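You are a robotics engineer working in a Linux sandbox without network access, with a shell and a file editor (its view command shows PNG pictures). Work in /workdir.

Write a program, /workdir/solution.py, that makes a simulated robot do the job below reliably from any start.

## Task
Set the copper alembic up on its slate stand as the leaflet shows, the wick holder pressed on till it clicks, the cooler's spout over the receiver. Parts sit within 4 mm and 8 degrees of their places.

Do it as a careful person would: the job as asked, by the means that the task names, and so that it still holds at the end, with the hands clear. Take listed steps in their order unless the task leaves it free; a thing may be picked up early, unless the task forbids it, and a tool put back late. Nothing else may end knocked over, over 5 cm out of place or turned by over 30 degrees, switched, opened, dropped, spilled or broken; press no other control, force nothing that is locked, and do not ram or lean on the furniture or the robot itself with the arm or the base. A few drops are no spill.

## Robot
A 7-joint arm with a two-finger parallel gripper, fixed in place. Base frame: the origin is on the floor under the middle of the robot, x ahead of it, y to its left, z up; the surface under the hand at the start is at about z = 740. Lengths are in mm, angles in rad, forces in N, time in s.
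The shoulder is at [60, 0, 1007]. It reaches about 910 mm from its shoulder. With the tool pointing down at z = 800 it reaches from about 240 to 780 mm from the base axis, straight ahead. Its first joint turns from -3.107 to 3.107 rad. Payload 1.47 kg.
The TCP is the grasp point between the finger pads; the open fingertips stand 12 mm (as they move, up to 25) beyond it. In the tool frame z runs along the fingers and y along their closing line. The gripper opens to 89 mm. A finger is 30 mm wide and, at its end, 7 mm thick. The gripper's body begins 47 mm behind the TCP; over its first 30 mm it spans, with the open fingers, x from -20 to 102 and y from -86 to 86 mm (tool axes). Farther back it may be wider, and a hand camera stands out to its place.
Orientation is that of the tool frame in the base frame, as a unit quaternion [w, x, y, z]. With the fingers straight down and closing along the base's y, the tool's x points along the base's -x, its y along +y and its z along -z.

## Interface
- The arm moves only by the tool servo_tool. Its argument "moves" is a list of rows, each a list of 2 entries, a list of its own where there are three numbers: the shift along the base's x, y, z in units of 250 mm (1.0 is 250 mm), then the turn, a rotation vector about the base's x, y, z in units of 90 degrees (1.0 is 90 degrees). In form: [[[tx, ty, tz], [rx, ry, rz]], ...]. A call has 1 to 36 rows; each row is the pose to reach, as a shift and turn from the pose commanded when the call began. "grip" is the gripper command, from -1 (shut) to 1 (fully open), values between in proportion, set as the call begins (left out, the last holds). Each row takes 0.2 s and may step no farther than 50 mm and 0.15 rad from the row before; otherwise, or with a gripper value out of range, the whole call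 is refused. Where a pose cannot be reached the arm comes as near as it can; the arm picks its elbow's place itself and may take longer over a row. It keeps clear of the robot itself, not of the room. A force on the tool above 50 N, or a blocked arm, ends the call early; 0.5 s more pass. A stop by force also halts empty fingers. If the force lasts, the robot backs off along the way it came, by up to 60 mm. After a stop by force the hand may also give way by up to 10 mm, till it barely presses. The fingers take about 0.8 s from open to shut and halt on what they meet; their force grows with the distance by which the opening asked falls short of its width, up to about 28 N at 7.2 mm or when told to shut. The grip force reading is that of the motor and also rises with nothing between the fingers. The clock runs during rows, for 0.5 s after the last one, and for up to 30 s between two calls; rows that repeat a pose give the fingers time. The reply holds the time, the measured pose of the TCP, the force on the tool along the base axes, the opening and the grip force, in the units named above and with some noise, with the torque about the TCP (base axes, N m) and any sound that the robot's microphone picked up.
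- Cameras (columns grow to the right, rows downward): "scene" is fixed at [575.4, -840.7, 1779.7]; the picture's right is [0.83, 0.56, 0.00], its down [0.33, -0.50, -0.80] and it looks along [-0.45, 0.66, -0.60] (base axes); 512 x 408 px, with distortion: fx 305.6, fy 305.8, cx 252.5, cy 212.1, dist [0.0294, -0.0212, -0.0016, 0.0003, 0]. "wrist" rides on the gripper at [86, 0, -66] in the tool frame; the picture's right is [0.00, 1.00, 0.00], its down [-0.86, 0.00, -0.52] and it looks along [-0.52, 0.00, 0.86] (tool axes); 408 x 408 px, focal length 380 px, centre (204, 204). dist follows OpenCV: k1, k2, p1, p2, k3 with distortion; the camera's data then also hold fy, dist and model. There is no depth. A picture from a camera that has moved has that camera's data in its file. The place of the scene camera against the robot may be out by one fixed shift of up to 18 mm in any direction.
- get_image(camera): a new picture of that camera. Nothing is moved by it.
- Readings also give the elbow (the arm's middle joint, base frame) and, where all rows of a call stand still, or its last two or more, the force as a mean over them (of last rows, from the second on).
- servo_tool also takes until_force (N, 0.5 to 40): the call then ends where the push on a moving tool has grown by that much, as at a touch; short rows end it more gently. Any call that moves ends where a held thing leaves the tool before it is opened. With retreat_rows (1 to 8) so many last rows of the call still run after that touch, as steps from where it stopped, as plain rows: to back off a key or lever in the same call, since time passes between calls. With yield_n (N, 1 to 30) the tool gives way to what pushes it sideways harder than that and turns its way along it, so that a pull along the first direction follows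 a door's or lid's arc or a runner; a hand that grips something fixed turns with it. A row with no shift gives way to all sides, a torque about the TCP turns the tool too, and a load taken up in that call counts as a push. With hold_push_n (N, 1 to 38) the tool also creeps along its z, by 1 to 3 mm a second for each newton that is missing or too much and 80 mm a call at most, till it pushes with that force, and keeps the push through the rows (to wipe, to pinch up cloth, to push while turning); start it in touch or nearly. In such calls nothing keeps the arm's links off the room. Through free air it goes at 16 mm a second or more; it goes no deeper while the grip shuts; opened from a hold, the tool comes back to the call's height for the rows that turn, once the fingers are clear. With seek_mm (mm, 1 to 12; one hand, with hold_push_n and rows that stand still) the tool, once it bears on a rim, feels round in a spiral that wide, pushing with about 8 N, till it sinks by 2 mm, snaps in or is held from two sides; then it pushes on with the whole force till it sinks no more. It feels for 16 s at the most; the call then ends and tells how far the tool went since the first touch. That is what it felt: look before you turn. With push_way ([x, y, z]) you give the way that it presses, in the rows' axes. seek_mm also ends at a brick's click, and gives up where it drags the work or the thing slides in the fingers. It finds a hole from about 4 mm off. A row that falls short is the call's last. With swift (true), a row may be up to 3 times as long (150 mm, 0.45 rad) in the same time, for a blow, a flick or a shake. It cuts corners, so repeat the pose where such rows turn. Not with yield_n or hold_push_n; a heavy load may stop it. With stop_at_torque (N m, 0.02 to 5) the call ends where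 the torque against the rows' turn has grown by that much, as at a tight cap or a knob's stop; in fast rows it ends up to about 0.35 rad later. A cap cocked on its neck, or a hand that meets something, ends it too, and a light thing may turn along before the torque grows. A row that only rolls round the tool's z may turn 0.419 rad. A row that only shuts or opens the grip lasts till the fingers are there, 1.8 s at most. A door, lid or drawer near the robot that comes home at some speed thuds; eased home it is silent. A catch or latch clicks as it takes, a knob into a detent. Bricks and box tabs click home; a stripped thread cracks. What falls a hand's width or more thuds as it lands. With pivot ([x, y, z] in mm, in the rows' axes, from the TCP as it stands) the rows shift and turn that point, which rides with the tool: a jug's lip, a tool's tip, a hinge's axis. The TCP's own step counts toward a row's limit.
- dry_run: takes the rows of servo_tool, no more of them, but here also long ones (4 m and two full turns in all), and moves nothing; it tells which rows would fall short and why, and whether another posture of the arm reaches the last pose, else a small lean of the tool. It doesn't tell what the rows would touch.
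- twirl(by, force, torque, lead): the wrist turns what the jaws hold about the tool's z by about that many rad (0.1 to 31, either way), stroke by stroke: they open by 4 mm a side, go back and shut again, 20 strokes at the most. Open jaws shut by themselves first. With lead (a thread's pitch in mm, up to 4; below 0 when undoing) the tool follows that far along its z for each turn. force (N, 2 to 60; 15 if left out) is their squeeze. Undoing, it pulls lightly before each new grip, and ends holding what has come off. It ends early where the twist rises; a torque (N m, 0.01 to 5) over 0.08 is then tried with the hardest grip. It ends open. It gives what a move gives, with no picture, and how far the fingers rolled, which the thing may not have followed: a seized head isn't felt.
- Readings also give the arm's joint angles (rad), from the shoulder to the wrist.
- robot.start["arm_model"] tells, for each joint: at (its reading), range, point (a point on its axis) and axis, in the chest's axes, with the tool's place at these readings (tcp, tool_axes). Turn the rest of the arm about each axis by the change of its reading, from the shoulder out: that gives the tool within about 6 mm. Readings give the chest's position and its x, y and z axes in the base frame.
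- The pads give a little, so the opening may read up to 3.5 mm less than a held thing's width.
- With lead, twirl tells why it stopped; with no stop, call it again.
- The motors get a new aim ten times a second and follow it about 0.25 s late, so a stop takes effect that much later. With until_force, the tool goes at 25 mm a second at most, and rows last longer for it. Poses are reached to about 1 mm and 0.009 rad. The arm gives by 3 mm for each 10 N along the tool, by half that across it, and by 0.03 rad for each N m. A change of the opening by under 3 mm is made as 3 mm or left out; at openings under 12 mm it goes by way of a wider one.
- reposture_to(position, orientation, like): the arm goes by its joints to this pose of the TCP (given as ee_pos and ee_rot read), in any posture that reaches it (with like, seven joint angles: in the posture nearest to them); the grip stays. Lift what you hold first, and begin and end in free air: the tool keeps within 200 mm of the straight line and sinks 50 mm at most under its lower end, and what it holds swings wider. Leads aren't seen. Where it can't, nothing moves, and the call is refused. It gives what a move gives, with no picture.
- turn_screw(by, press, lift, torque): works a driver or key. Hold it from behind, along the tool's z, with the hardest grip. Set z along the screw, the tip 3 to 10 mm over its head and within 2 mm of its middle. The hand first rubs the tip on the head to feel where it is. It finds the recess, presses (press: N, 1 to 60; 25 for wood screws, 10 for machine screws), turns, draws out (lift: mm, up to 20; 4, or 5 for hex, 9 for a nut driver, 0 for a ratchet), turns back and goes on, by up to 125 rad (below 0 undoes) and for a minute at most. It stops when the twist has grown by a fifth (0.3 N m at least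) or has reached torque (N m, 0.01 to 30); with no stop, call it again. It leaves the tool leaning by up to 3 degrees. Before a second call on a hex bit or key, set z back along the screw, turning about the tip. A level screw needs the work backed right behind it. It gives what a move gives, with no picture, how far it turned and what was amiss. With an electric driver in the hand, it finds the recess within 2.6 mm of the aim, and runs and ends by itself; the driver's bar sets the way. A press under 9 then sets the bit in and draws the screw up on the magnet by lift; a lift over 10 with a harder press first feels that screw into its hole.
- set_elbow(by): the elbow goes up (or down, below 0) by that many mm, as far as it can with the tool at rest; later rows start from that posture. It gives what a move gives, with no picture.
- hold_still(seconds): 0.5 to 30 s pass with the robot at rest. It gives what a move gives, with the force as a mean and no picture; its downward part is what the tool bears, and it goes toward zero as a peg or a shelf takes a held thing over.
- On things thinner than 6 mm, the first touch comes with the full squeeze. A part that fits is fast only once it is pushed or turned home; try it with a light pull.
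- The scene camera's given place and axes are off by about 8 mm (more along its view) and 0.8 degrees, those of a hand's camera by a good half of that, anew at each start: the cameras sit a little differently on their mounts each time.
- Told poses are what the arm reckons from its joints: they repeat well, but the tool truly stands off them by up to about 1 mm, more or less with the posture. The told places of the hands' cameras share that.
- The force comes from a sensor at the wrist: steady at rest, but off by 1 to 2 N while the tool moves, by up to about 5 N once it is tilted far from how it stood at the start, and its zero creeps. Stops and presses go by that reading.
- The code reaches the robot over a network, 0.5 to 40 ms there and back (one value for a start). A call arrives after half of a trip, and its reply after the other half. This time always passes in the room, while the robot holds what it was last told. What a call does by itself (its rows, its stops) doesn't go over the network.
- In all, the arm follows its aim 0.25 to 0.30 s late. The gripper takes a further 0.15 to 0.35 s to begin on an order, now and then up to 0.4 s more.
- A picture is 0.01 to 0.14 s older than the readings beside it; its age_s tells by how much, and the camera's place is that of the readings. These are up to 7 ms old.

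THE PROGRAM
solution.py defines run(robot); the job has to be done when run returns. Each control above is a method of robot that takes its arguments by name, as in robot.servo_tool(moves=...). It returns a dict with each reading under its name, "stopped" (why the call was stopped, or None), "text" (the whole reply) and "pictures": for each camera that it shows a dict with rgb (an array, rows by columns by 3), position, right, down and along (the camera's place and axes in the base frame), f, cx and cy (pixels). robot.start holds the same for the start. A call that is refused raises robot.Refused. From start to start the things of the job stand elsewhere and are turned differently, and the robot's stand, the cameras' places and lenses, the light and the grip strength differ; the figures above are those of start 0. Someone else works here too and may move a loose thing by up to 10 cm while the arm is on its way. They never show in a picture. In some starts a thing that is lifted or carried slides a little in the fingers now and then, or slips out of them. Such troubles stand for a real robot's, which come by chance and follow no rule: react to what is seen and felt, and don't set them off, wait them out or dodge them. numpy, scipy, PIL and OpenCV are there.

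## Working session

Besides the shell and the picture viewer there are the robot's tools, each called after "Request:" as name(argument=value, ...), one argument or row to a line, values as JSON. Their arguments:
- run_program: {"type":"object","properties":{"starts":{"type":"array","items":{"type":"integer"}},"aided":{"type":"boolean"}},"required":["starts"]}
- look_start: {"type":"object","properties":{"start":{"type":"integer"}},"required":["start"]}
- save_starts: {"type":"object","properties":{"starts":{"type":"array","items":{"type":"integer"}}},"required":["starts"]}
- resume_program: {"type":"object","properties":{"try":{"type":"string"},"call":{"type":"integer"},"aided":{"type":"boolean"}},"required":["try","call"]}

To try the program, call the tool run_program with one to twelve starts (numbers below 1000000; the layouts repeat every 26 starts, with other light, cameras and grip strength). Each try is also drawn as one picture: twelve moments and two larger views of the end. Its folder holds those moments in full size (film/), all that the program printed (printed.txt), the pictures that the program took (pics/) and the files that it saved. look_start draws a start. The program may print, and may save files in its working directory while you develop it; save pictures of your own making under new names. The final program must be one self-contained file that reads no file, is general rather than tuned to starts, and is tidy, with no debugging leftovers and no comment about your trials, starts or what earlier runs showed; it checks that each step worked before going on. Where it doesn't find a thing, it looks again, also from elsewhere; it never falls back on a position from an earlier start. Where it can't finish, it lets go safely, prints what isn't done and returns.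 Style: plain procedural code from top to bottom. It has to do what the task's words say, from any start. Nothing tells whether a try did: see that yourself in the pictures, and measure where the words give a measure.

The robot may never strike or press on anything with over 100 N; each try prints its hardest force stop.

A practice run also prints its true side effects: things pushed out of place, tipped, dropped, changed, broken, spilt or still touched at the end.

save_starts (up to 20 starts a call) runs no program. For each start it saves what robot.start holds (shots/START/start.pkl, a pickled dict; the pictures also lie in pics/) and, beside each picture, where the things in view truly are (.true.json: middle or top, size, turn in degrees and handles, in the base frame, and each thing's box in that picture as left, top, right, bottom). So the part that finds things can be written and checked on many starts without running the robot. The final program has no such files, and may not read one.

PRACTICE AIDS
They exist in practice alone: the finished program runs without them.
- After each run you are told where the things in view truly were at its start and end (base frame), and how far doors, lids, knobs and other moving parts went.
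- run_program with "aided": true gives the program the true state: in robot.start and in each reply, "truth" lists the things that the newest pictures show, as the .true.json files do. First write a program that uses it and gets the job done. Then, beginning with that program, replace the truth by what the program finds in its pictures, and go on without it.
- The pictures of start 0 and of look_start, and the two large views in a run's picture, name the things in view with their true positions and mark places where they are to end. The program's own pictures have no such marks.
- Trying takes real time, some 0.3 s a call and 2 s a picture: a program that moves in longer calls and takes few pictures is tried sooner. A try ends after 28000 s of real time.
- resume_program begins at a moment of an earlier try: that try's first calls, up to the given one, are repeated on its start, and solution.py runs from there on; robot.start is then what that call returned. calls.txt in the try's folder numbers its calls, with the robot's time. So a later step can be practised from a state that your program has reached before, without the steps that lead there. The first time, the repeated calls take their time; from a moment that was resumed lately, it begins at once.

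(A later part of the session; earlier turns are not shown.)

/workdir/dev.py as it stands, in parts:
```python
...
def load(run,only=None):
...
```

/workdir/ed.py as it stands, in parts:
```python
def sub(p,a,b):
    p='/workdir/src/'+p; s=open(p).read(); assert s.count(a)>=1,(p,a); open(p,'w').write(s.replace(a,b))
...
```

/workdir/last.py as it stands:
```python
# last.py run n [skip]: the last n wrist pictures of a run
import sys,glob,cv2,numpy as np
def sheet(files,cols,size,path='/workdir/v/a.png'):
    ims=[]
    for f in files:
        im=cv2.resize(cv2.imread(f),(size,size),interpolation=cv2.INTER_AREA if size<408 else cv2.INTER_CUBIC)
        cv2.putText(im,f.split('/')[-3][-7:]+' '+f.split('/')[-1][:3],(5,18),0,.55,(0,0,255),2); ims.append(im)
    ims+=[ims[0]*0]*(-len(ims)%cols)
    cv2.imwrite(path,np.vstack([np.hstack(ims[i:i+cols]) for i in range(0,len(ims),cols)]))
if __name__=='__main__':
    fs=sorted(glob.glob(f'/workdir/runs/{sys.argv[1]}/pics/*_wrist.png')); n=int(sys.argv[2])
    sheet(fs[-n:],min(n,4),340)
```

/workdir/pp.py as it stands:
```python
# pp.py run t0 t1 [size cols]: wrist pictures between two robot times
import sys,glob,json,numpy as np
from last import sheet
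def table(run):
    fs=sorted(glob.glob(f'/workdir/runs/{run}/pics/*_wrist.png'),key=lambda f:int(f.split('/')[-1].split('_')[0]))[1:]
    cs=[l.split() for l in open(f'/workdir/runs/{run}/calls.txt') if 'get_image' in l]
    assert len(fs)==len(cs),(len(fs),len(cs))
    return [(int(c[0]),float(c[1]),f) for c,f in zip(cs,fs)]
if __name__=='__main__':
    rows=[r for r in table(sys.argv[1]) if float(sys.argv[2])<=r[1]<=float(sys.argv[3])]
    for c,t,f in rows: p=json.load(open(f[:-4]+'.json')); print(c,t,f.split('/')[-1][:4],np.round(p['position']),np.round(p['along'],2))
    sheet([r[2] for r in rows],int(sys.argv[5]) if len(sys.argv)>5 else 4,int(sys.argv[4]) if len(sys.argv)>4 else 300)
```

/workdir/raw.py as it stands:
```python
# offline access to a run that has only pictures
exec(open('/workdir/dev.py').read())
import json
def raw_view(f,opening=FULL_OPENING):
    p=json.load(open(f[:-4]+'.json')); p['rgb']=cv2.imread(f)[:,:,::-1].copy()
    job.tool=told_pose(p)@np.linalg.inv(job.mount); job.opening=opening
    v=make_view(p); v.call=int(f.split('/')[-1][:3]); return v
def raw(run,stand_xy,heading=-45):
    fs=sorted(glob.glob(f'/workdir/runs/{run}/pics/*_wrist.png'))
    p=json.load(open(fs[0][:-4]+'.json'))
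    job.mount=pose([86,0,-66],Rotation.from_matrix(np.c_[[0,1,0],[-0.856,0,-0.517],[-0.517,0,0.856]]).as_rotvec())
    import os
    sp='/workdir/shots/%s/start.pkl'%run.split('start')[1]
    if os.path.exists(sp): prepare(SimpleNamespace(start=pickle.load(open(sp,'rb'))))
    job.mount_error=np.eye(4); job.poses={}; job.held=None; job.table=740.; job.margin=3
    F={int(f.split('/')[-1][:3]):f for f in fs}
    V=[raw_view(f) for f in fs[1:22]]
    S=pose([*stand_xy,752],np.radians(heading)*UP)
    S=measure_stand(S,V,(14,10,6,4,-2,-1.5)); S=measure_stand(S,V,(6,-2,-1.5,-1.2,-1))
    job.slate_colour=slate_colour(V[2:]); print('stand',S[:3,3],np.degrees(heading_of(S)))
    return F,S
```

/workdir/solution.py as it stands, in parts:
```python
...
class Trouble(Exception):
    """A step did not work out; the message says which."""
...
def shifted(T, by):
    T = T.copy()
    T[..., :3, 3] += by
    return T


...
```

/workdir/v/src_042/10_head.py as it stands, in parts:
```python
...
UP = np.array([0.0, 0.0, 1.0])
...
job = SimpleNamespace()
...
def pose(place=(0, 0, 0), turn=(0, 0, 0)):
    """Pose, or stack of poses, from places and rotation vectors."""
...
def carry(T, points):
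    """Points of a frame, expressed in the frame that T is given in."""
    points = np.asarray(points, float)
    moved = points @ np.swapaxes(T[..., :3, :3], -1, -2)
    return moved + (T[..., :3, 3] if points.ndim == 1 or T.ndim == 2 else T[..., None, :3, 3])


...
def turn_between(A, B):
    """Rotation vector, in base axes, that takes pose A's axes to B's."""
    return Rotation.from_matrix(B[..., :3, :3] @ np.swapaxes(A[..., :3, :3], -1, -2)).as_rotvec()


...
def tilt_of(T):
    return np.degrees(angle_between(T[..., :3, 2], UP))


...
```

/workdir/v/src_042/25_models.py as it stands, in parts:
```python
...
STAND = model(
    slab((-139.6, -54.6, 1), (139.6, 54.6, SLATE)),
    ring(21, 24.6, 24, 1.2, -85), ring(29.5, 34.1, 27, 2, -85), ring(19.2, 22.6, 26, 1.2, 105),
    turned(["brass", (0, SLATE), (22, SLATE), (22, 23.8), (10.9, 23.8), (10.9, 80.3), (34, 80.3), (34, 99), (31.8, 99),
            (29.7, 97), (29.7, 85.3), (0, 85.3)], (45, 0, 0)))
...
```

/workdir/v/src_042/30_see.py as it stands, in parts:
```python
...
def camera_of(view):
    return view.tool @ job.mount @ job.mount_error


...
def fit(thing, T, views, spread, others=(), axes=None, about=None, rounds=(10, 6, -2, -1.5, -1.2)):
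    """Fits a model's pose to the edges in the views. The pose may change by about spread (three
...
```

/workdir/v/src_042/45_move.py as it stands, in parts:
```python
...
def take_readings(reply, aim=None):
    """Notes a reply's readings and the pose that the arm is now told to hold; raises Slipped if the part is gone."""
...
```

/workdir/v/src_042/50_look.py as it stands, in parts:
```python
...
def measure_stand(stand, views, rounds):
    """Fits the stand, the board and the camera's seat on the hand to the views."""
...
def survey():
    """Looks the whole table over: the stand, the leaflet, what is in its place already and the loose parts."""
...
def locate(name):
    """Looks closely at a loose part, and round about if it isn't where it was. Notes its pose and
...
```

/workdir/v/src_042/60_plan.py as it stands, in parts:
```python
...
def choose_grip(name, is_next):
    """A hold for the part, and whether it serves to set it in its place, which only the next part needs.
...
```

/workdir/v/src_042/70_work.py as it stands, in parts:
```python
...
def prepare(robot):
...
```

```bash
cd /workdir; cat > t27.py <<'EOF'
exec(open('/workdir/raw.py').read())
from pp import table
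prepare(SimpleNamespace(start=pickle.load(open('/workdir/shots/88/start.pkl','rb'))))
tb=table('043_start88'); print([(c,t) for c,t,f in tb if c<60])
V=[raw_view(f) for c,t,f in tb if c<200]; C=[c for c,t,f in tb if c<200]
for c,v in zip(C,V):
    if c<60: print(c,camera_of(v)[:3,3],camera_of(v)[:3,2])
it=iter(V)
def look_around(point,distance,slants,subject=None,toward=None):
    vs=[next(it) for s in slants]
    print('  look',point,distance,[round(float(np.linalg.norm(np.cross(point-camera_of(v)[:3,3],camera_of(v)[:3,2]))),1) for v in vs],[round(float(np.linalg.norm(point-camera_of(v)[:3,3]))) for v in vs])
    return vs
def check_seat(n): return False
job.tool=np.array(job.tool)
take_readings(job.robot.start)
survey()
print(job.mount_error[:3,3],turn_between(np.eye(4),job.mount_error))
for n,T in job.poses.items(): print(n,T[:3,3],round(float(tilt_of(T)),1))
views=locate('burner'); print(job.poses['burner'][:3,3],tilt_of(job.poses['burner']))
h,d=choose_grip('burner',True); print(h,d,(job.poses['burner']@h.tool))
EOF
OMP_NUM_THREADS=1 python3 t27.py
```

```text
[(2, 2.1), (4, 4.8), (6, 6.7), (8, 13.4), (10, 16.6), (12, 18.6), (14, 21.6), (16, 24.4), (18, 26.1), (20, 28.9), (22, 31.9), (24, 33.9), (26, 38.6), (28, 41.1), (30, 46.0), (33, 50.2), (35, 53.5), (37, 56.8), (39, 59.2), (43, 65.1), (47, 69.9), (50, 94.4), (52, 97.7), (55, 103.4)]
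2 [ 113.8  364.9 1275.2] [ 0.18  0.31 -0.93]
4 [ 273.4  345.5 1274.4] [ 0.36  0.   -0.93]
6 [ 532.3  228.5 1114. ] [ 0.45 -0.27 -0.85]
8 [ 609.4  -60.3 1114.6] [ 0.27  0.46 -0.85]
10 [ 786.5  247.4 1147.5] [-0.19 -0.31 -0.93]
12 [ 742.4  173.2 1114.8] [-0.46  0.27 -0.85]
14 [ 557.6  490.  1114.2] [ 0.   -0.53 -0.85]
16 [ 348.   278.1 1114.5] [ 0.53 -0.   -0.85]
18 [ 219.9  328.4 1114.7] [ 0.46  0.26 -0.85]
20 [ 298.   617.  1114.7] [ 0.27 -0.46 -0.85]
22 [ 615.8  433.8 1114.5] [-0.53  0.   -0.85]
24 [ 431.   484.2 1115.5] [-0.46  0.27 -0.85]
26 [  37.8  589.5 1114.7] [ 0.53  0.   -0.85]
28 [ 248.6  732.6 1149.1] [-0.   -0.36 -0.93]
30 [ 464.8  232.7 1265. ] [ 0.27  0.46 -0.85]
33 [429.3 268.1 985.3] [-0.    0.53 -0.85]
35 [ 500.7  430.8 1005. ] [-0.32 -0.18 -0.93]
37 [324.4 449.5 985. ] [ 0.46 -0.26 -0.85]
39 [420.1 362.5 992. ] [ 0.46 -0.26 -0.85]
43 [ 535.3  328.6 1016.9] [-0.16 -0.09 -0.98]
47 [507.8 181.1 966.9] [-0.    0.7  -0.72]
50 [389.5 210.7 924.5] [-0.27  0.46 -0.85]
52 [389.3 372.1 924.5] [-0.27 -0.46 -0.85]
55 [423.5 296.8 929.6] [-0.51 -0.04 -0.86]
  look [214.19 538.38 752.  ] 560 [1.7] [560]
  look [475.32 464.24 752.  ] 560 [118.1] [573]
  look [715.19 121.57 774.89] 400 [1.8, 2.2, 3.6] [400, 400, 400]
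  look [560.08 277.58 774.89] 400 [2.2, 1.5, 0.5] [400, 400, 400]
  look [404.98 433.6  774.89] 400 [0.8, 2.2, 2.1] [401, 401, 400]
  look [249.87 589.62 774.89] 400 [3.8, 0.6, 3.0] [400, 401, 401]
  look [612.88 489.38 790.51] 560 [4.5] [557]
  look [429.37 389.76 790.51] 230 [2.4, 2.2, 1.8] [227, 227, 226]
  look [507.41 312.24 830.51] 190 [1.8, 2.1, 2.1] [188, 187, 187]
stand support 0.4
surveyed [] []
[ 0.86 -4.44  8.94] [-0.  0. -0.]
stand [472.08 347.29 753.3 ] 0.0
board [470.7  348.25 753.3 ] 0.0
posts [470.7  348.25 753.3 ] 0.0
leaflet [591.05 548.18 748.51] 63.0
pipe [542.91 412.72 755.53] 1.0
boiler [254.38 561.36 753.21] 0.0
cooler [687.36 267.16 754.11] 0.0
coil [655.26  13.24 742.03] 0.0
column [150.26 444.93 750.36] 26.4
dome [252.84 726.83 778.58] 116.3
stove [259.63 410.42 753.67] 0.0
herb insert [481.88 513.67 753.57] 0.0
burner [342.9  291.2  754.18] 0.0
wick holder [420.65 554.08 753.61] 0.0
receiver [379.83 246.79 753.61] 0.0
  look [342.9  291.2  770.18] 176.6124969497314 [1.2, 1.6] [171, 171]
burner located 0.9
[342.88 291.08 753.89] 0.00011459665254114654
namespace(tool=array([[ 0.97,  0.24, -0.  , -4.86],
       [ 0.24, -0.97, -0.  , -1.18],
       [-0.  , -0.  , -1.  , 48.75],
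       [ 0.  ,  0.  ,  0.  ,  1.  ]]), width=22, gape=17, q=array([0.81, 0.08, 0.  , 2.49, 0.  , 0.57, 0.57]), cost=np.float64(1.046490838325399)) True [[  0.97   0.24  -0.   338.02]
 [  0.24  -0.97  -0.   289.9 ]
 [ -0.     0.    -1.   802.64]
 [  0.     0.     0.     1.  ]]
```

```bash
cd /workdir; cat > t28.py <<'EOF'
exec(open('/workdir/raw.py').read())
from pp import table
prepare(SimpleNamespace(start=pickle.load(open('/workdir/shots/88/start.pkl','rb'))))
tb=table('043_start88')
V=[raw_view(f) for c,t,f in tb if c<48]
far,close=V[2:15],V[15:21]
for z in (744,748,752,756,760,764):
    job.mount_error=np.eye(4)
    S=pose([474,347,z],np.radians(-45)*UP)
    S=measure_stand(S,far[:12],(14,10,6,4,-2,-1.5)); print(z,'first',S[:3,3],job.mount_error[:3,3])
    for k in range(3):
        t=time.time(); S=measure_stand(S,far+close,(6,-2,-1.5,-1.2,-1)); print('    ',S[:3,3],job.mount_error[:3,3],np.degrees(turn_between(np.eye(4),job.mount_error)),round(fit(STAND,S,close,np.zeros(6),rounds=())[1],3),round(fit(STAND,S,far,np.zeros(6),rounds=())[1],3),round(time.time()-t,1))
EOF
OMP_NUM_THREADS=1 python3 t28.py; ls runs | tail -45 | tr '\n' ' '
```

```text
744 first [471.94 347.48 752.33] [ 0.78 -4.32  9.56]
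     [472.11 347.28 751.69] [ 0.95 -5.41 10.31] [-0.29  0.2   0.01] 0.41 0.406 0.7
     [472.11 347.28 751.6 ] [ 0.93 -5.46 10.38] [-0.29  0.2   0.01] 0.41 0.406 0.7
     [472.07 347.27 751.77] [ 0.75 -5.4  10.17] [-0.3   0.23  0.01] 0.411 0.407 0.6
748 first [471.93 347.48 754.37] [ 0.83 -3.27  7.79]
     [472.09 347.27 751.75] [ 0.82 -5.39 10.23] [-0.29  0.22  0.01] 0.411 0.407 0.6
     [472.1  347.28 751.58] [ 0.91 -5.47 10.38] [-0.29  0.2   0.01] 0.41 0.407 0.6
     [472.11 347.28 751.57] [ 0.88 -5.46 10.42] [-0.29  0.21  0.01] 0.41 0.407 0.6
752 first [471.93 347.48 756.42] [ 0.83 -2.19  6.03]
     [472.09 347.28 752.36] [ 0.76 -4.92  9.77] [-0.27  0.23  0.  ] 0.408 0.406 0.6
     [472.11 347.27 751.65] [ 0.9  -5.43 10.33] [-0.29  0.2   0.01] 0.411 0.406 0.6
     [472.11 347.28 751.61] [ 0.97 -5.46 10.37] [-0.29  0.19  0.01] 0.41 0.406 0.6
756 first [471.93 347.48 758.49] [ 0.89 -1.14  4.32]
     [472.1  347.27 752.42] [ 0.82 -4.85  9.72] [-0.26  0.22  0.  ] 0.408 0.407 0.6
     [472.09 347.28 751.75] [ 0.79 -5.39 10.23] [-0.29  0.22  0.01] 0.411 0.407 0.7
     [472.11 347.27 751.61] [ 0.93 -5.46 10.36] [-0.29  0.2   0.01] 0.41 0.406 0.6
760 first [471.94 347.49 760.57] [ 0.88 -0.06  2.57]
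     [472.11 347.26 752.21] [ 0.81 -5.02  9.9 ] [-0.27  0.22  0.01] 0.409 0.406 0.6
     [472.08 347.28 751.74] [ 0.78 -5.4  10.22] [-0.29  0.22  0.01] 0.411 0.407 0.6
     [472.11 347.28 751.58] [ 0.93 -5.48 10.39] [-0.29  0.2   0.01] 0.41 0.407 0.6
764 first [471.95 347.49 762.64] [0.92 0.99 0.82]
     [472.17 347.39 760.47] [ 1.26 -0.54  2.91] [-0.25  0.16 -0.02] 0.37 0.405 0.6
     [472.08 347.27 752.33] [ 0.79 -5.03  9.73] [-0.29  0.22  0.01] 0.408 0.407 0.6
     [472.09 347.28 751.63] [ 0.8  -5.42 10.35] [-0.29  0.22  0.01] 0.411 0.407 0.6
036_start60 036_start61 037_start62 037_start63 037_start64 037_start66 037_start73 037_start76 037_start77 037_start78 037_start80 037_start82 037_start84 037_start85 039_start63 039_start76 039_start82 039_start84 040_start63 040_start82 040_start84 041_start65 041_start67 041_start68 041_start69 041_start70 041_start71 041_start72 041_start74 041_start75 041_start79 041_start81 041_start83 043_start86 043_start87 043_start88 043_start89 043_start90 043_start91 043_start92 043_start93 043_start94 043_start95 043_start96 043_start97 
```

```bash
cd /workdir; cat > t29.py <<'EOF'
exec(open('/workdir/raw.py').read())
from pp import table
import os
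for run in sys.argv[1:]:
    prepare(SimpleNamespace(start=pickle.load(open('/workdir/shots/88/start.pkl','rb'))))
    try: tb=table(run)
    except Exception as e: print(run,'no table'); continue
    V=[raw_view(f) for c,t,f in tb[:45]]
    cams=np.array([camera_of(v) for v in V]); 
    # first triple of views that meet at 400 mm
    def meet(cs):
        A=sum(np.eye(3)-np.outer(c[:3,2],c[:3,2]) for c in cs); b=sum((np.eye(3)-np.outer(c[:3,2],c[:3,2]))@c[:3,3] for c in cs)
        p=np.linalg.lstsq(A,b,rcond=None)[0]; return p,max(np.linalg.norm(np.cross(p-c[:3,3],c[:3,2])) for c in cs)
    i0=next((i for i in range(2,20) if all(meet(cams[i+3*k:i+3*k+3])[1]<6 for k in range(4))),None)
    if i0 is None: print(run,'no survey'); continue
    P=np.array([meet(cams[i0+3*k:i0+3*k+3])[0] for k in range(4)])
    h=np.arctan2(*(P[0]-P[3])[1::-1]); S0=pose(P.mean(0),h*UP)@pose([0,-15,-15])
    j=next(j for j in range(i0+13,i0+17) if meet(cams[j:j+3])[1]<6 and np.linalg.norm(meet(cams[j:j+3])[0]-carry(S0,[-60,0,30]))<25)
    far,close=V[i0:j],V[j:j+6]
    out=[]
    for z,n in ((S0[2,3],1),(752,4)):
        job.mount_error=np.eye(4); S=S0.copy(); S[2,3]=z
        S=measure_stand(S,far[:12],(14,10,6,4,-2,-1.5)); zs=[S[2,3]]
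        for k in range(n):
            S=measure_stand(S,far+close,(6,-2,-1.5,-1.2,-1)); zs.append(S[2,3])
        out.append(np.round(zs,1))
    print(run,round(S0[2,3],1),*out,job.mount_error[:3,3],round(fit(STAND,S,close,np.zeros(6),rounds=())[1],3),flush=True)
EOF
ls runs | grep -E '^(037|041)' | xargs env OMP_NUM_THREADS=1 python3 t29.py > v/t29a.txt 2>&1 &
ls runs | grep -E '^(043|036|03[0-5])' | xargs env OMP_NUM_THREADS=1 python3 t29.py > v/t29b.txt 2>&1; wait; cat v/t29a.txt v/t29b.txt
```

```text
037_start62 753.9 [755. 752.] [754.1 752.  751.9 752.  751.9] [ 4.79 -2.13  3.39] 0.429
037_start63 760.2 [751.8 752.1] [751.7 752.1 752.1 752.1 752.1] [ 2.65 -4.1   9.7 ] 0.434
037_start64 754.1 [749.7 751.5] [749.5 751.5 751.6 751.5 751.6] [-0.88 -2.78 -2.32] 0.429
037_start66 751.8 [751.9 752.9] [752.  753.1 753.1 753.1 753. ] [2.95 1.47 0.56] 0.419
037_start73 756.4 [753.1 752.7] [750.9 752.6 752.7 752.7 752.7] [4.39 3.26 3.44] 0.426
037_start76 750.8 [747.9 751.3] [748.5 751.3 751.3 751.3 751.3] [ 5.33  3.19 -5.44] 0.415
037_start77 754.5 [754.1 752.1] [752.7 752.  752.1 752.1 752. ] [ 6.91 -2.66 -1.49] 0.407
037_start78 751.1 [751.5 753.5] [752.  753.6 753.7 753.7 753.7] [ 2.95  0.86 -1.77] 0.412
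037_start80 753.4 [752.6 752.3] [752.6 752.2 752.2 752.2 752.2] [-2.19  5.16  4.35] 0.427
037_start82 761.7 [751.9 751.6] [751.6 751.6 751.6 751.7 751.7] [-3.53 -1.38 10.  ] 0.423
037_start84 745.6 [749.2 752.3] [752.5 752.3 752.3 752.3 752.3] [ 1.68 -1.86 -6.32] 0.421
037_start85 759.4 [757.9 752.2] [754.1 752.1 752.1 752.1 752.1] [-1.44 -0.24 11.4 ] 0.437
041_start65 749.1 [751.  751.4] [752.4 751.7 751.4 751.3 751.6] [ 2.05 -2.33 -1.09] 0.42
041_start67 758.4 [750.5 752.4] [750.3 752.4 752.4 752.4 752.4] [-0.47  2.02  3.91] 0.422
041_start68 737.0 [740.4 751.5] [748.1 751.5 751.6 751.6 751.6] [  1.54   0.48 -16.8 ] 0.428
041_start69 754.2 [751.7 751.6] [751.5 751.6 751.6 751.6 751.6] [ 2.77 -2.44 -0.66] 0.396
041_start70 755.4 [751.9 754.2] [751.9 754.2 754.2 754.3 754.3] [-2.12 -1.45  1.8 ] 0.405
041_start71 753.5 [752.6 751.9] [752.6 751.9 751.9 751.9 751.9] [ 3.27 -0.55  4.11] 0.423
041_start72 759.9 [760.  756.8] [756.  751.9 751.8 751.8 751.8] [-2.47 -5.52  6.48] 0.433
041_start74 754.4 [753.4 753.2] [753.3 753.2 753.2 753.2 753.2] [-2.6  -1.41  0.46] 0.41
041_start75 756.1 [752.6 752.7] [752.4 752.3 752.1 752.1 752.3] [1.33 0.3  7.23] 0.402
041_start79 759.1 [753.9 754. ] [752.6 753.8 754.  754.  754. ] [ 2.19 -1.58  4.57] 0.417
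041_start81 755.8 [754.7 750.8] [752.7 750.8 750.7 750.7 750.7] [ 1.91 -1.54  4.36] 0.422
041_start83 763.8 [758.2 751.5] [752.2 751.4 751.4 751.4 751.4] [-0.92  3.57 14.1 ] 0.441
Traceback (most recent call last):
  File "/workdir/t29.py", line 18, in <module>
    j=next(j for j in range(i0+13,i0+17) if meet(cams[j:j+3])[1]<6 and np.linalg.norm(meet(cams[j:j+3])[0]-carry(S0,[-60,0,30]))<25)
StopIteration
```

```bash
cd /workdir; cmp solution.py v/sol_042.py && echo same; diff -r src v/src_042 && echo src same; grep -n "def sweep_for_stand" -A18 src/50_look.py; grep -n "def measure_surroundings" -A20 src/50_look.py; cat ed.py; cat final.py; cat build.sh
```

```text
same
src same
59:def sweep_for_stand():
60-    """Looks over the table, ever farther to both sides of the hand, until the stand is in view and is seen
61-    again in a picture aimed at it."""
62-    ahead = np.arctan2(*(job.tool[:3, 3] - job.shoulder)[1::-1])
63-    level = (TABLE_Z + BOARD_THICKNESS) * UP
64-    for distance, turn in zip(*combinations([560, 430, 690], [0, 0.5, -0.5, 1.0, -1.0, 1.5, -1.5])):
65-        way = np.array([np.cos(ahead + turn), np.sin(ahead + turn), 0])
66-        stand = stand_seen_near(job.shoulder * [1, 1, 0] + distance * way + level)
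67-        if stand is not None:
68-            stand = stand_seen_near(stand[:3, 3] * [1, 1, 0] + level)
69-        if stand is not None:
70-            return stand
71-    raise Trouble("the slate stand is nowhere to be seen")
72-
73-
74-def measure_stand(stand, views, rounds):
75-    """Fits the stand, the board and the camera's seat on the hand to the views."""
76-    views = [view for view in views if views_of(stand[:3, 3], [view], 20, 1)]
77-    stand, = calibrate([(STAND, stand, views, [5, 5, 6, 0, 0, 0.02])], rounds)
102:def measure_surroundings(stand, views):
103-    """From a first guess at the stand's pose: measures the stand and the camera, and finds the leaflet."""
104-    stand = measure_stand(stand, views, (14, 10, 6, 4, -2, -1.5))
105-    for along in (0, -150, 150):
106-        views += look_around(carry(stand, [along, 200, 30]), 560, [32], toward=heading_of(stand) - np.pi / 2)
107-        if find_leaflet(views):
108-            break
109-    job.table = TABLE_Z + 140
110-    close = look_around(carry(stand, [-60, 0, 30]), 230, [32, 21, 32])
111-    close += look_around(carry(stand, [50, 0, 70]), 190, [32, 10, 44])
112-    stand = measure_stand(stand, views + close, (6, -2, -1.5, -1.2, -1))
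113-    support = fit(STAND, stand, close, np.zeros(6), rounds=())[1]
114-    note("stand support", support)
115-    if support < 0.3:
116-        raise Trouble("what looked like the stand doesn't from close by")
117-
118-
119-def is_fastened(name):
120-    """Whether this is the wick holder and has clicked on, so that it goes where the burner goes."""
121-    return name == "wick holder" and job.clicked
122-
def sub(p,a,b):
    p='/workdir/src/'+p; s=open(p).read(); assert s.count(a)>=1,(p,a); open(p,'w').write(s.replace(a,b))
def redo(p,name,new):
    import re
    p='/workdir/src/'+p; s=open(p).read()
    m=re.search(r'^(@functools.cache\n)?def '+name+r'\(.*?(?=^\S|\Z)'.replace('.*?','[^\n]*\n.*?'),s,re.S|re.M); assert m,(p,name)
    open(p,'w').write((s[:m.start()]+(new.strip('\n')+'\n\n\n' if new.strip() else '')+s[m.end():]).rstrip('\n')+'\n')
import ast,glob
s='\n\n\n'.join(open(f).read().strip('\n') for f in sorted(glob.glob('/workdir/src/*.py')))+'\n'
drop=set()
for n in ast.walk(ast.parse(s)):
    if isinstance(n,ast.Expr) and isinstance(n.value,ast.Call) and getattr(n.value.func,'id','')=='note':
        drop|=set(range(n.lineno,n.end_lineno+1))
s=''.join(l for i,l in enumerate(s.splitlines(True),1) if i not in drop)
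tree=ast.parse(s); assert 'note(' not in s
open('/workdir/solution.py','w').write(s)
# unused names
import builtins
top={t.id for n in tree.body if isinstance(n,ast.Assign) for x in n.targets for t in ast.walk(x) if isinstance(t,ast.Name)}|{n.name for n in tree.body if isinstance(n,(ast.FunctionDef,ast.ClassDef))}|{(a.asname or a.name) for n in tree.body if isinstance(n,(ast.Import,ast.ImportFrom)) for a in n.names}
loads={n.id for n in ast.walk(tree) if isinstance(n,ast.Name) and isinstance(n.ctx,ast.Load)}
print('unused top:',top-loads-{'run'})
for f in tree.body:
    if isinstance(f,ast.FunctionDef):
        st={n.id for n in ast.walk(f) if isinstance(n,ast.Name) and isinstance(n.ctx,ast.Store)}|{a.arg for n in ast.walk(f) if isinstance(n,ast.arguments) for a in n.args+[x for x in (n.vararg,n.kwarg) if x]}|{n.name for n in ast.walk(f) if isinstance(n,(ast.FunctionDef,ast.ExceptHandler)) and n is not f and n.name}
        ld={n.id for n in ast.walk(f) if isinstance(n,ast.Name) and isinstance(n.ctx,ast.Load)}
        if st-ld-{'_'}: print(f.name,'unused',st-ld-{'_'})
        if ld-st-top-set(dir(builtins)): print(f.name,'UNDEFINED',ld-st-top-set(dir(builtins)))
at=[n for n in ast.walk(tree) if isinstance(n,ast.Attribute) and getattr(n.value,'id','')=='job']
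print('job attrs never read:',{n.attr for n in at if isinstance(n.ctx,ast.Store)}-{n.attr for n in at if isinstance(n.ctx,ast.Load)})
print(len(s.splitlines()),'lines; longest',max(map(len,s.splitlines())))
#!/bin/bash
cd /workdir; python3 - <<'P'
import glob
s='\n\n\n'.join(open(f).read().strip('\n') for f in sorted(glob.glob('src/*.py')))+'\n'
open('solution.py','w').write(s+open('devtail.py').read())
P
python3 -m pyflakes solution.py 2>/dev/null; python3 -c "import ast;ast.parse(open('/workdir/solution.py').read())"; wc -l solution.py
```

```bash
cd /workdir; python3 - <<'EOF'
exec(open('ed.py').read())
sub('50_look.py','''        if stand is not None:
            return stand
    raise Trouble("the slate''','''        if stand is not None:
            return shifted(stand, level - stand[2, 3] * UP)
    raise Trouble("the slate''')
sub('50_look.py','''    stand = measure_stand(stand, views + close, (6, -2, -1.5, -1.2, -1))
''','''    # The stand's height and the camera's seat along its view are hard to tell apart; they settle in a few passes.
    for _ in range(4):
        stand = measure_stand(stand, views + close, (6, -2, -1.5, -1.2, -1))
''')
EOF
python3 final.py; diff solution.py v/sol_042.py; cp solution.py v/sol_044.py; rm -rf v/src_044; cp -r src v/src_044
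sed -i 's/^    j=next(j for j in range(i0+13,i0+17) if \(.*\))$/    j=next((j for j in range(i0+13,i0+17) if \1),None)\n    if j is None: print(run,"no close views"); continue/' t29.py
ls runs | grep -E '^043' | xargs env OMP_NUM_THREADS=1 python3 t29.py
```

```text
unused top: set()
job attrs never read: set()
2048 lines; longest 120
1322c1322
<             return shifted(stand, level - stand[2, 3] * UP)
---
>             return stand
1364,1366c1364
<     # The stand's height and the camera's seat along its view are hard to tell apart; they settle in a few passes.
<     for _ in range(4):
<         stand = measure_stand(stand, views + close, (6, -2, -1.5, -1.2, -1))
---
>     stand = measure_stand(stand, views + close, (6, -2, -1.5, -1.2, -1))
043_start86 746.4 [750.8 751.1] [751.1 751.4 751.4 751.4 751.1] [ 1.01  0.67 -8.07] 0.397
043_start87 748.8 [751.9 752.6] [752.3 752.8 752.8 752.8 752.7] [-1.23  1.29 -2.88] 0.4
043_start88 762.3 [761.8 752.8] [756.4 751.8 751.6 751.7 751.5] [ 0.94 -5.48 10.44] 0.41
043_start89 761.0 [756.2 752.7] [755.4 752.6 752.6 752.6 752.6] [ 4.06 -3.55 10.54] 0.431
043_start90 747.1 [752.1 753.1] [752.3 753.2 753.2 753.2 753.2] [ 0.35  4.3  -3.22] 0.419
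043_start91 753.9 [753.2 751.7] [752.2 751.7 751.6 751.6 751.6] [-0.82  0.42  3.34] 0.414
043_start92 742.9 [751.1 752.1] [751.4 752.1 752.1 752.1 752.1] [ -0.65   2.67 -15.51] 0.421
043_start93 750.3 [750.8 751.5] [750.9 751.5 751.5 751.5 751.5] [-0.36  3.99 -2.85] 0.431
043_start94 756.6 [750.7 751.3] [750.2 751.3 751.3 751.3 751.3] [ 0.93 -2.61  4.29] 0.424
043_start95 756.0 [752.5 752.5] [752.1 752.2 752.3 752.3 752.3] [ 1.68 -4.48  0.16] 0.391
043_start96 749.0 [748.7 750.6] [748.8 750.6 750.7 750.7 750.7] [-0.18  1.98 -1.04] 0.407
043_start97 761.2 [751.8 752. ] [751.7 752.  752.  752.  752. ] [2.02 2.49 6.36] 0.419
```

Request:
run_program(
  starts=[98,99,100,101,102,103,104,105,106,107,108,109],
)

```text
start 98: the program ran to its end; ended at 692 s after 428 calls; force stops 0; side effects: none; picture: runs/045_start98/film.png
truly, at the start (base frame, mm): glass spirit burner middle [375.0, 273.0, 768.0], turned -100.0 degrees; slotted iron stove middle [257.0, 360.0, 784.0], turned -38.0 degrees; round copper boiler middle [218.0, 583.0, 784.0], turned 49.0 degrees; copper herb column middle [177.0, 442.0, 781.0], turned 160.0 degrees; packed herb insert middle [421.0, 506.0, 778.0], turned -45.0 degrees; copper onion dome middle [389.0, 605.0, 785.0], turned 170.0 degrees; blue banded receiver middle [562.0, 73.0, 777.0], turned -112.0 degrees; spouted copper cooler middle [779.0, 216.0, 789.0], turned -17.0 degrees; copper cooling coil middle [808.0, 37.0, 764.0], turned -134.0 degrees; swan neck pipe middle [580.0, 375.0, 817.0], turned -45.0 degrees; slate alembic stand middle [509.0, 311.0, 801.0], turned -45.0 degrees; alembic parts board middle [502.0, 304.0, 789.0], turned -45.0 degrees
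truly, at the end (base frame, mm): slotted iron stove middle [449.0, 371.0, 802.0], turned -53.0 degrees; round copper boiler middle [449.0, 371.0, 869.0], turned -96.0 degrees; copper herb column middle [449.0, 370.0, 929.0], turned 130.0 degrees; copper onion dome middle [449.0, 370.0, 982.0], turned 154.0 degrees; blue banded receiver middle [584.0, 237.0, 795.0], turned 8.0 degrees; spouted copper cooler middle [552.0, 269.0, 874.0], turned -45.0 degrees; copper cooling coil middle [542.0, 279.0, 893.0], turned 156.0 degrees; swan neck pipe middle [495.0, 324.0, 994.0], turned -44.0 degrees
The alembic is set up.

start 99: the program ran to its end; ended at 751 s after 454 calls; force stops 0; side effects: none; picture: runs/045_start99/film.png
truly, at the start (base frame, mm): glass spirit burner middle [478.0, 163.0, 768.0], turned -108.0 degrees; slotted iron stove middle [372.0, 209.0, 779.0], turned 11.0 degrees; round copper boiler middle [290.0, 477.0, 793.0], turned 88.0 degrees; copper herb column middle [399.0, 407.0, 781.0], turned -45.0 degrees; packed herb insert middle [459.0, 572.0, 771.0], turned -123.0 degrees; copper onion dome middle [384.0, 528.0, 785.0], turned -45.0 degrees; blue banded receiver middle [532.0, 94.0, 777.0], turned 82.0 degrees; spouted copper cooler middle [747.0, 149.0, 789.0], turned 50.0 degrees; copper cooling coil middle [806.0, 92.0, 804.0], turned 73.0 degrees; swan neck pipe middle [615.0, 340.0, 817.0], turned -45.0 degrees; slate alembic stand middle [544.0, 276.0, 801.0], turned -45.0 degrees; alembic parts board middle [537.0, 269.0, 789.0], turned -45.0 degrees
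truly, at the end (base frame, mm): slotted iron stove middle [484.0, 336.0, 802.0], turned 28.0 degrees; round copper boiler middle [484.0, 337.0, 869.0], turned 58.0 degrees; copper herb column middle [484.0, 337.0, 929.0], turned -64.0 degrees; copper onion dome middle [484.0, 337.0, 982.0], turned -75.0 degrees; blue banded receiver middle [619.0, 202.0, 795.0], turned -154.0 degrees; spouted copper cooler middle [587.0, 234.0, 874.0], turned -45.0 degrees; copper cooling coil middle [577.0, 245.0, 893.0], turned 88.0 degrees; swan neck pipe middle [531.0, 291.0, 994.0], turned -45.0 degrees
The alembic is set up.

start 100: the program ran to its end; ended at 675 s after 412 calls; force stops 0; side effects: none; picture: runs/045_start100/film.png
truly, at the start (base frame, mm): glass spirit burner middle [426.0, 507.0, 768.0], turned -17.0 degrees; slotted iron stove middle [344.0, 422.0, 784.0], turned -134.0 degrees; round copper boiler middle [289.0, 605.0, 787.0], turned -142.0 degrees; copper herb column middle [487.0, 552.0, 781.0], turned -114.0 degrees; packed herb insert middle [547.0, 245.0, 778.0], turned -106.0 degrees; copper onion dome middle [425.0, 658.0, 785.0], turned -157.0 degrees; blue banded receiver middle [609.0, 147.0, 777.0], turned 111.0 degrees; spouted copper cooler middle [793.0, 257.0, 789.0], turned 54.0 degrees; copper cooling coil middle [718.0, 72.0, 804.0], turned -125.0 degrees; swan neck pipe middle [650.0, 446.0, 817.0], turned -45.0 degrees; slate alembic stand middle [580.0, 382.0, 801.0], turned -45.0 degrees; alembic parts board middle [573.0, 375.0, 789.0], turned -45.0 degrees
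truly, at the end (base frame, mm): slotted iron stove middle [519.0, 443.0, 802.0], turned -134.0 degrees; round copper boiler middle [519.0, 443.0, 869.0], turned 128.0 degrees; copper herb column middle [518.0, 442.0, 929.0], turned -129.0 degrees; copper onion dome middle [519.0, 442.0, 982.0], turned -172.0 degrees; blue banded receiver middle [654.0, 307.0, 795.0], turned 156.0 degrees; spouted copper cooler middle [622.0, 339.0, 874.0], turned -45.0 degrees; copper cooling coil middle [612.0, 350.0, 893.0], turned -35.0 degrees; swan neck pipe middle [566.0, 397.0, 994.0], turned -45.0 degrees
The alembic is set up.

start 101: the program ran to its end; ended at 1783 s after 1010 calls; force stops 0; side effects: none; picture: runs/045_start101/film.png
truly, at the start (base frame, mm): glass spirit burner middle [403.0, 258.0, 763.0], turned 111.0 degrees; slotted iron stove middle [363.0, 352.0, 784.0], turned -104.0 degrees; round copper boiler middle [288.0, 457.0, 793.0], turned -19.0 degrees; copper herb column middle [466.0, 494.0, 781.0], turned 50.0 degrees; packed herb insert middle [488.0, 613.0, 771.0], turned -70.0 degrees; copper onion dome middle [367.0, 573.0, 785.0], turned -1.0 degrees; blue banded receiver middle [658.0, -51.0, 757.0], turned 132.0 degrees; spouted copper cooler middle [794.0, 147.0, 789.0], turned 18.0 degrees; copper cooling coil middle [760.0, 28.0, 804.0], turned -70.0 degrees; swan neck pipe middle [650.0, 375.0, 817.0], turned -45.0 degrees; slate alembic stand middle [580.0, 311.0, 801.0], turned -45.0 degrees; alembic parts board middle [573.0, 304.0, 789.0], turned -45.0 degrees
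truly, at the end (base frame, mm): slotted iron stove middle [520.0, 372.0, 802.0], turned -104.0 degrees; round copper boiler middle [520.0, 372.0, 869.0], turned -39.0 degrees; copper herb column middle [520.0, 372.0, 929.0], turned 35.0 degrees; copper onion dome middle [519.0, 372.0, 982.0], turned -32.0 degrees; blue banded receiver middle [131.0, -110.0, 63.0], turned 142.0 degrees; spouted copper cooler middle [794.0, 147.0, 789.0], turned 18.0 degrees; copper cooling coil middle [760.0, 28.0, 804.0], turned -70.0 degrees; swan neck pipe middle [650.0, 375.0, 817.0], turned -45.0 degrees
Trouble: the receiver slipped out of the fingers.
Trouble: the receiver slipped out of the fingers.
Trouble: the receiver isn't to be found.
Trouble: the receiver isn't to be found.
Trouble: the receiver isn't to be found.
Trouble: the receiver isn't to be found.
Trouble: the receiver isn't to be found.
Trouble: the receiver isn't to be found.
Not in place: receiver, cooler, coil, pipe.

start 102: the program ran to its end; ended at 783 s after 494 calls; force stops 0; side effects: none; picture: runs/045_start102/film.png
truly, at the start (base frame, mm): glass spirit burner middle [517.0, 76.0, 764.0], turned -32.0 degrees; slotted iron stove middle [193.0, 393.0, 780.0], turned -128.0 degrees; round copper boiler middle [130.0, 596.0, 780.0], turned 110.0 degrees; copper herb column middle [263.0, 457.0, 781.0], turned 69.0 degrees; packed herb insert middle [457.0, 573.0, 771.0], turned 142.0 degrees; copper onion dome middle [273.0, 618.0, 785.0], turned 13.0 degrees; blue banded receiver middle [433.0, 209.0, 777.0], turned -121.0 degrees; spouted copper cooler middle [754.0, 293.0, 783.0], turned 27.0 degrees; copper cooling coil middle [762.0, 26.0, 764.0], turned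 -44.0 degrees; swan neck pipe middle [544.0, 410.0, 817.0], turned -45.0 degrees; brass wick holder middle [601.0, 176.0, 763.0], turned -133.0 degrees; slate alembic stand middle [474.0, 347.0, 801.0], turned -45.0 degrees; alembic parts board middle [467.0, 340.0, 789.0], turned -45.0 degrees
truly, at the end (base frame, mm): slotted iron stove middle [413.0, 407.0, 802.0], turned -114.0 degrees; round copper boiler middle [414.0, 407.0, 869.0], turned -97.0 degrees; copper herb column middle [414.0, 407.0, 929.0], turned 56.0 degrees; copper onion dome middle [414.0, 407.0, 982.0], turned -13.0 degrees; blue banded receiver middle [547.0, 272.0, 795.0], turned -121.0 degrees; spouted copper cooler middle [517.0, 304.0, 874.0], turned -45.0 degrees; copper cooling coil middle [506.0, 315.0, 893.0], turned -104.0 degrees; swan neck pipe middle [460.0, 361.0, 994.0], turned -45.0 degrees
The alembic is set up.

start 103: the program ran to its end; ended at 671 s after 416 calls; force stops 0; side effects: none; picture: runs/045_start103/film.png
truly, at the start (base frame, mm): glass spirit burner middle [390.0, 227.0, 768.0], turned -47.0 degrees; slotted iron stove middle [268.0, 356.0, 784.0], turned -151.0 degrees; round copper boiler middle [325.0, 570.0, 793.0], turned -129.0 degrees; copper herb column middle [363.0, 443.0, 781.0], turned -45.0 degrees; packed herb insert middle [495.0, 458.0, 778.0], turned 103.0 degrees; copper onion dome middle [408.0, 513.0, 785.0], turned 138.0 degrees; blue banded receiver middle [518.0, 132.0, 777.0], turned 148.0 degrees; spouted copper cooler middle [736.0, 223.0, 789.0], turned -97.0 degrees; copper cooling coil middle [702.0, 56.0, 804.0], turned 75.0 degrees; swan neck pipe middle [580.0, 375.0, 817.0], turned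 -45.0 degrees
truly, at the end (base frame, mm): slotted iron stove middle [449.0, 371.0, 802.0], turned -163.0 degrees; round copper boiler middle [449.0, 371.0, 869.0], turned -144.0 degrees; copper herb column middle [449.0, 371.0, 929.0], turned -60.0 degrees; copper onion dome middle [450.0, 370.0, 982.0], turned 124.0 degrees; blue banded receiver middle [584.0, 237.0, 795.0], turned 178.0 degrees; spouted copper cooler middle [552.0, 268.0, 874.0], turned -46.0 degrees; copper cooling coil middle [542.0, 280.0, 893.0], turned 90.0 degrees; swan neck pipe middle [496.0, 325.0, 994.0], turned -45.0 degrees
The alembic is set up.

start 104: the program ran to its end; ended at 644 s after 401 calls; force stops 0; side effects: none; picture: runs/045_start104/film.png
truly, at the start (base frame, mm): glass spirit burner middle [271.0, 270.0, 768.0], turned -122.0 degrees; slotted iron stove middle [150.0, 402.0, 784.0], turned -57.0 degrees; round copper boiler middle [202.0, 621.0, 793.0], turned -102.0 degrees; copper herb column middle [334.0, 222.0, 781.0], turned 41.0 degrees; packed herb insert middle [248.0, 472.0, 778.0], turned -10.0 degrees; copper onion dome middle [338.0, 542.0, 785.0], turned -136.0 degrees; blue banded receiver middle [406.0, 160.0, 777.0], turned -46.0 degrees; spouted copper cooler middle [607.0, 259.0, 789.0], turned 160.0 degrees; copper cooling coil middle [606.0, 106.0, 804.0], turned 87.0 degrees; swan neck pipe middle [474.0, 410.0, 817.0], turned -45.0 degrees; brass wick holder middle [537.0, 176.0, 763.0], turned 96.0 degrees; slate alembic stand middle [403.0, 347.0, 801.0], turned -45.0 degrees; alembic parts board middle [396.0, 340.0, 789.0], turned -45.0 degrees
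truly, at the end (base frame, mm): slotted iron stove middle [342.0, 407.0, 802.0], turned -72.0 degrees; round copper boiler middle [341.0, 407.0, 869.0], turned -132.0 degrees; copper herb column middle [341.0, 408.0, 929.0], turned 56.0 degrees; copper onion dome middle [340.0, 408.0, 982.0], turned -129.0 degrees; blue banded receiver middle [477.0, 273.0, 795.0], turned 134.0 degrees; spouted copper cooler middle [445.0, 305.0, 874.0], turned -45.0 degrees; copper cooling coil middle [433.0, 316.0, 893.0], turned 117.0 degrees; swan neck pipe middle [387.0, 363.0, 994.0], turned -45.0 degrees
The alembic is set up.

start 105: the program ran to its end; ended at 716 s after 459 calls; force stops 0; side effects: none; picture: runs/045_start105/film.png
truly, at the start (base frame, mm): glass spirit burner middle [539.0, 202.0, 768.0], turned 60.0 degrees; slotted iron stove middle [467.0, 272.0, 784.0], turned 21.0 degrees; round copper boiler middle [286.0, 554.0, 793.0], turned 133.0 degrees; copper herb column middle [399.0, 478.0, 781.0], turned -45.0 degrees; packed herb insert middle [296.0, 446.0, 778.0], turned 55.0 degrees; copper onion dome middle [337.0, 741.0, 762.0], turned -130.0 degrees; blue banded receiver middle [687.0, 135.0, 777.0], turned 158.0 degrees; spouted copper cooler middle [774.0, 214.0, 789.0], turned -32.0 degrees; copper cooling coil middle [755.0, 105.0, 804.0], turned -133.0 degrees; swan neck pipe middle [615.0, 410.0, 817.0], turned -45.0 degrees; brass wick holder middle [422.0, 565.0, 763.0], turned -155.0 degrees; slate alembic stand middle [544.0, 347.0, 801.0], turned -45.0 degrees; alembic parts board middle [537.0, 340.0, 789.0], turned -45.0 degrees
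truly, at the end (base frame, mm): slotted iron stove middle [484.0, 406.0, 802.0], turned 21.0 degrees; round copper boiler middle [485.0, 407.0, 869.0], turned 103.0 degrees; copper herb column middle [486.0, 407.0, 929.0], turned -60.0 degrees; copper onion dome middle [485.0, 407.0, 982.0], turned 55.0 degrees; blue banded receiver middle [619.0, 273.0, 795.0], turned -127.0 degrees; spouted copper cooler middle [588.0, 304.0, 874.0], turned -45.0 degrees; copper cooling coil middle [577.0, 315.0, 893.0], turned -104.0 degrees; swan neck pipe middle [531.0, 361.0, 994.0], turned -45.0 degrees
The alembic is set up.

start 106: the program ran to its end; ended at 693 s after 426 calls; force stops 0; side effects: none; picture: runs/045_start106/film.png
truly, at the start (base frame, mm): glass spirit burner middle [278.0, 340.0, 768.0], turned 150.0 degrees; slotted iron stove middle [226.0, 446.0, 784.0], turned -45.0 degrees; round copper boiler middle [172.0, 534.0, 793.0], turned -144.0 degrees; copper herb column middle [340.0, 565.0, 781.0], turned 114.0 degrees; packed herb insert middle [428.0, 601.0, 771.0], turned -102.0 degrees; copper onion dome middle [276.0, 667.0, 785.0], turned -145.0 degrees; blue banded receiver middle [720.0, 362.0, 758.0], turned -44.0 degrees; spouted copper cooler middle [420.0, 212.0, 789.0], turned 28.0 degrees; copper cooling coil middle [611.0, 101.0, 804.0], turned -59.0 degrees; swan neck pipe middle [509.0, 446.0, 817.0], turned -45.0 degrees; brass wick holder middle [571.0, 224.0, 763.0], turned 153.0 degrees
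truly, at the end (base frame, mm): slotted iron stove middle [378.0, 442.0, 802.0], turned -60.0 degrees; round copper boiler middle [378.0, 442.0, 869.0], turned -173.0 degrees; copper herb column middle [378.0, 442.0, 929.0], turned 99.0 degrees; copper onion dome middle [377.0, 442.0, 982.0], turned -161.0 degrees; blue banded receiver middle [512.0, 308.0, 795.0], turned 59.0 degrees; spouted copper cooler middle [481.0, 340.0, 874.0], turned -45.0 degrees; copper cooling coil middle [470.0, 350.0, 893.0], turned -29.0 degrees; swan neck pipe middle [423.0, 396.0, 994.0], turned -45.0 degrees
The alembic is set up.

start 107: the program ran to its end; ended at 611 s after 402 calls; force stops 0; side effects: none; picture: runs/045_start107/film.png
truly, at the start (base frame, mm): glass spirit burner middle [483.0, 183.0, 768.0], turned -4.0 degrees; slotted iron stove middle [368.0, 453.0, 784.0], turned -44.0 degrees; round copper boiler middle [267.0, 482.0, 793.0], turned -45.0 degrees; copper herb column middle [189.0, 392.0, 774.0], turned 162.0 degrees; packed herb insert middle [456.0, 516.0, 778.0], turned 13.0 degrees; copper onion dome middle [396.0, 602.0, 785.0], turned -93.0 degrees; blue banded receiver middle [667.0, 190.0, 777.0], turned 11.0 degrees; spouted copper cooler middle [401.0, 244.0, 789.0], turned 53.0 degrees; copper cooling coil middle [651.0, 19.0, 804.0], turned -128.0 degrees; swan neck pipe middle [580.0, 375.0, 817.0], turned -45.0 degrees; brass wick holder middle [505.0, 469.0, 763.0], turned 101.0 degrees; slate alembic stand middle [509.0, 311.0, 801.0], turned -45.0 degrees; alembic parts board middle [502.0, 304.0, 789.0], turned -45.0 degrees
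truly, at the end (base frame, mm): slotted iron stove middle [449.0, 371.0, 802.0], turned -44.0 degrees; round copper boiler middle [448.0, 372.0, 869.0], turned -75.0 degrees; copper herb column middle [448.0, 372.0, 929.0], turned 166.0 degrees; copper onion dome middle [448.0, 371.0, 982.0], turned -108.0 degrees; blue banded receiver middle [583.0, 237.0, 795.0], turned 81.0 degrees; spouted copper cooler middle [551.0, 269.0, 874.0], turned -45.0 degrees; copper cooling coil middle [540.0, 280.0, 893.0], turned -98.0 degrees; swan neck pipe middle [495.0, 326.0, 994.0], turned -45.0 degrees
The alembic is set up.

start 108: the program ran to its end; ended at 754 s after 474 calls; force stops 0; side effects: none; picture: runs/045_start108/film.png
truly, at the start (base frame, mm): glass spirit burner middle [219.0, 325.0, 768.0], turned 158.0 degrees; slotted iron stove middle [285.0, 492.0, 784.0], turned -76.0 degrees; round copper boiler middle [162.0, 423.0, 793.0], turned -90.0 degrees; copper herb column middle [328.0, 407.0, 781.0], turned -45.0 degrees; packed herb insert middle [385.0, 470.0, 778.0], turned -45.0 degrees; copper onion dome middle [237.0, 664.0, 762.0], turned 46.0 degrees; blue banded receiver middle [614.0, -51.0, 777.0], turned -110.0 degrees; spouted copper cooler middle [722.0, 187.0, 789.0], turned 99.0 degrees; copper cooling coil middle [666.0, 82.0, 804.0], turned -112.0 degrees; swan neck pipe middle [544.0, 340.0, 817.0], turned -45.0 degrees; brass wick holder middle [435.0, 442.0, 763.0], turned -137.0 degrees
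truly, at the end (base frame, mm): slotted iron stove middle [413.0, 335.0, 802.0], turned -91.0 degrees; round copper boiler middle [413.0, 336.0, 869.0], turned -120.0 degrees; copper herb column middle [413.0, 336.0, 929.0], turned -60.0 degrees; copper onion dome middle [413.0, 336.0, 982.0], turned -132.0 degrees; blue banded receiver middle [548.0, 201.0, 795.0], turned 10.0 degrees; spouted copper cooler middle [517.0, 234.0, 874.0], turned -45.0 degrees; copper cooling coil middle [505.0, 245.0, 893.0], turned -97.0 degrees; swan neck pipe middle [460.0, 290.0, 994.0], turned -45.0 degrees
Trouble: the dome slipped out of the fingers.
The alembic is set up.

start 109: the program ran to its end; ended at 678 s after 430 calls; force stops 0; side effects: none; picture: runs/045_start109/film.png
truly, at the start (base frame, mm): glass spirit burner middle [549.0, 367.0, 768.0], turned -158.0 degrees; slotted iron stove middle [333.0, 583.0, 784.0], turned -36.0 degrees; round copper boiler middle [85.0, 561.0, 793.0], turned -95.0 degrees; copper herb column middle [286.0, 724.0, 764.0], turned -39.0 degrees; packed herb insert middle [319.0, 247.0, 778.0], turned -179.0 degrees; copper onion dome middle [186.0, 635.0, 785.0], turned -91.0 degrees; blue banded receiver middle [381.0, 161.0, 777.0], turned -50.0 degrees; spouted copper cooler middle [584.0, 272.0, 789.0], turned -45.0 degrees; copper cooling coil middle [605.0, 152.0, 804.0], turned 147.0 degrees; swan neck pipe middle [438.0, 446.0, 817.0], turned -45.0 degrees; brass wick holder middle [396.0, 534.0, 763.0], turned -119.0 degrees; slate alembic stand middle [368.0, 382.0, 801.0], turned -45.0 degrees; alembic parts board middle [360.0, 375.0, 789.0], turned -45.0 degrees; alembic leaflet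 middle [538.0, 689.0, 873.0], turned -59.0 degrees
truly, at the end (base frame, mm): slotted iron stove middle [307.0, 442.0, 802.0], turned -36.0 degrees; round copper boiler middle [307.0, 442.0, 869.0], turned -125.0 degrees; copper herb column middle [306.0, 442.0, 929.0], turned 52.0 degrees; copper onion dome middle [307.0, 442.0, 982.0], turned -107.0 degrees; blue banded receiver middle [442.0, 308.0, 795.0], turned 130.0 degrees; spouted copper cooler middle [410.0, 339.0, 874.0], turned -45.0 degrees; copper cooling coil middle [400.0, 350.0, 893.0], turned 177.0 degrees; swan neck pipe middle [353.0, 395.0, 994.0], turned -45.0 degrees
The alembic is set up.
```

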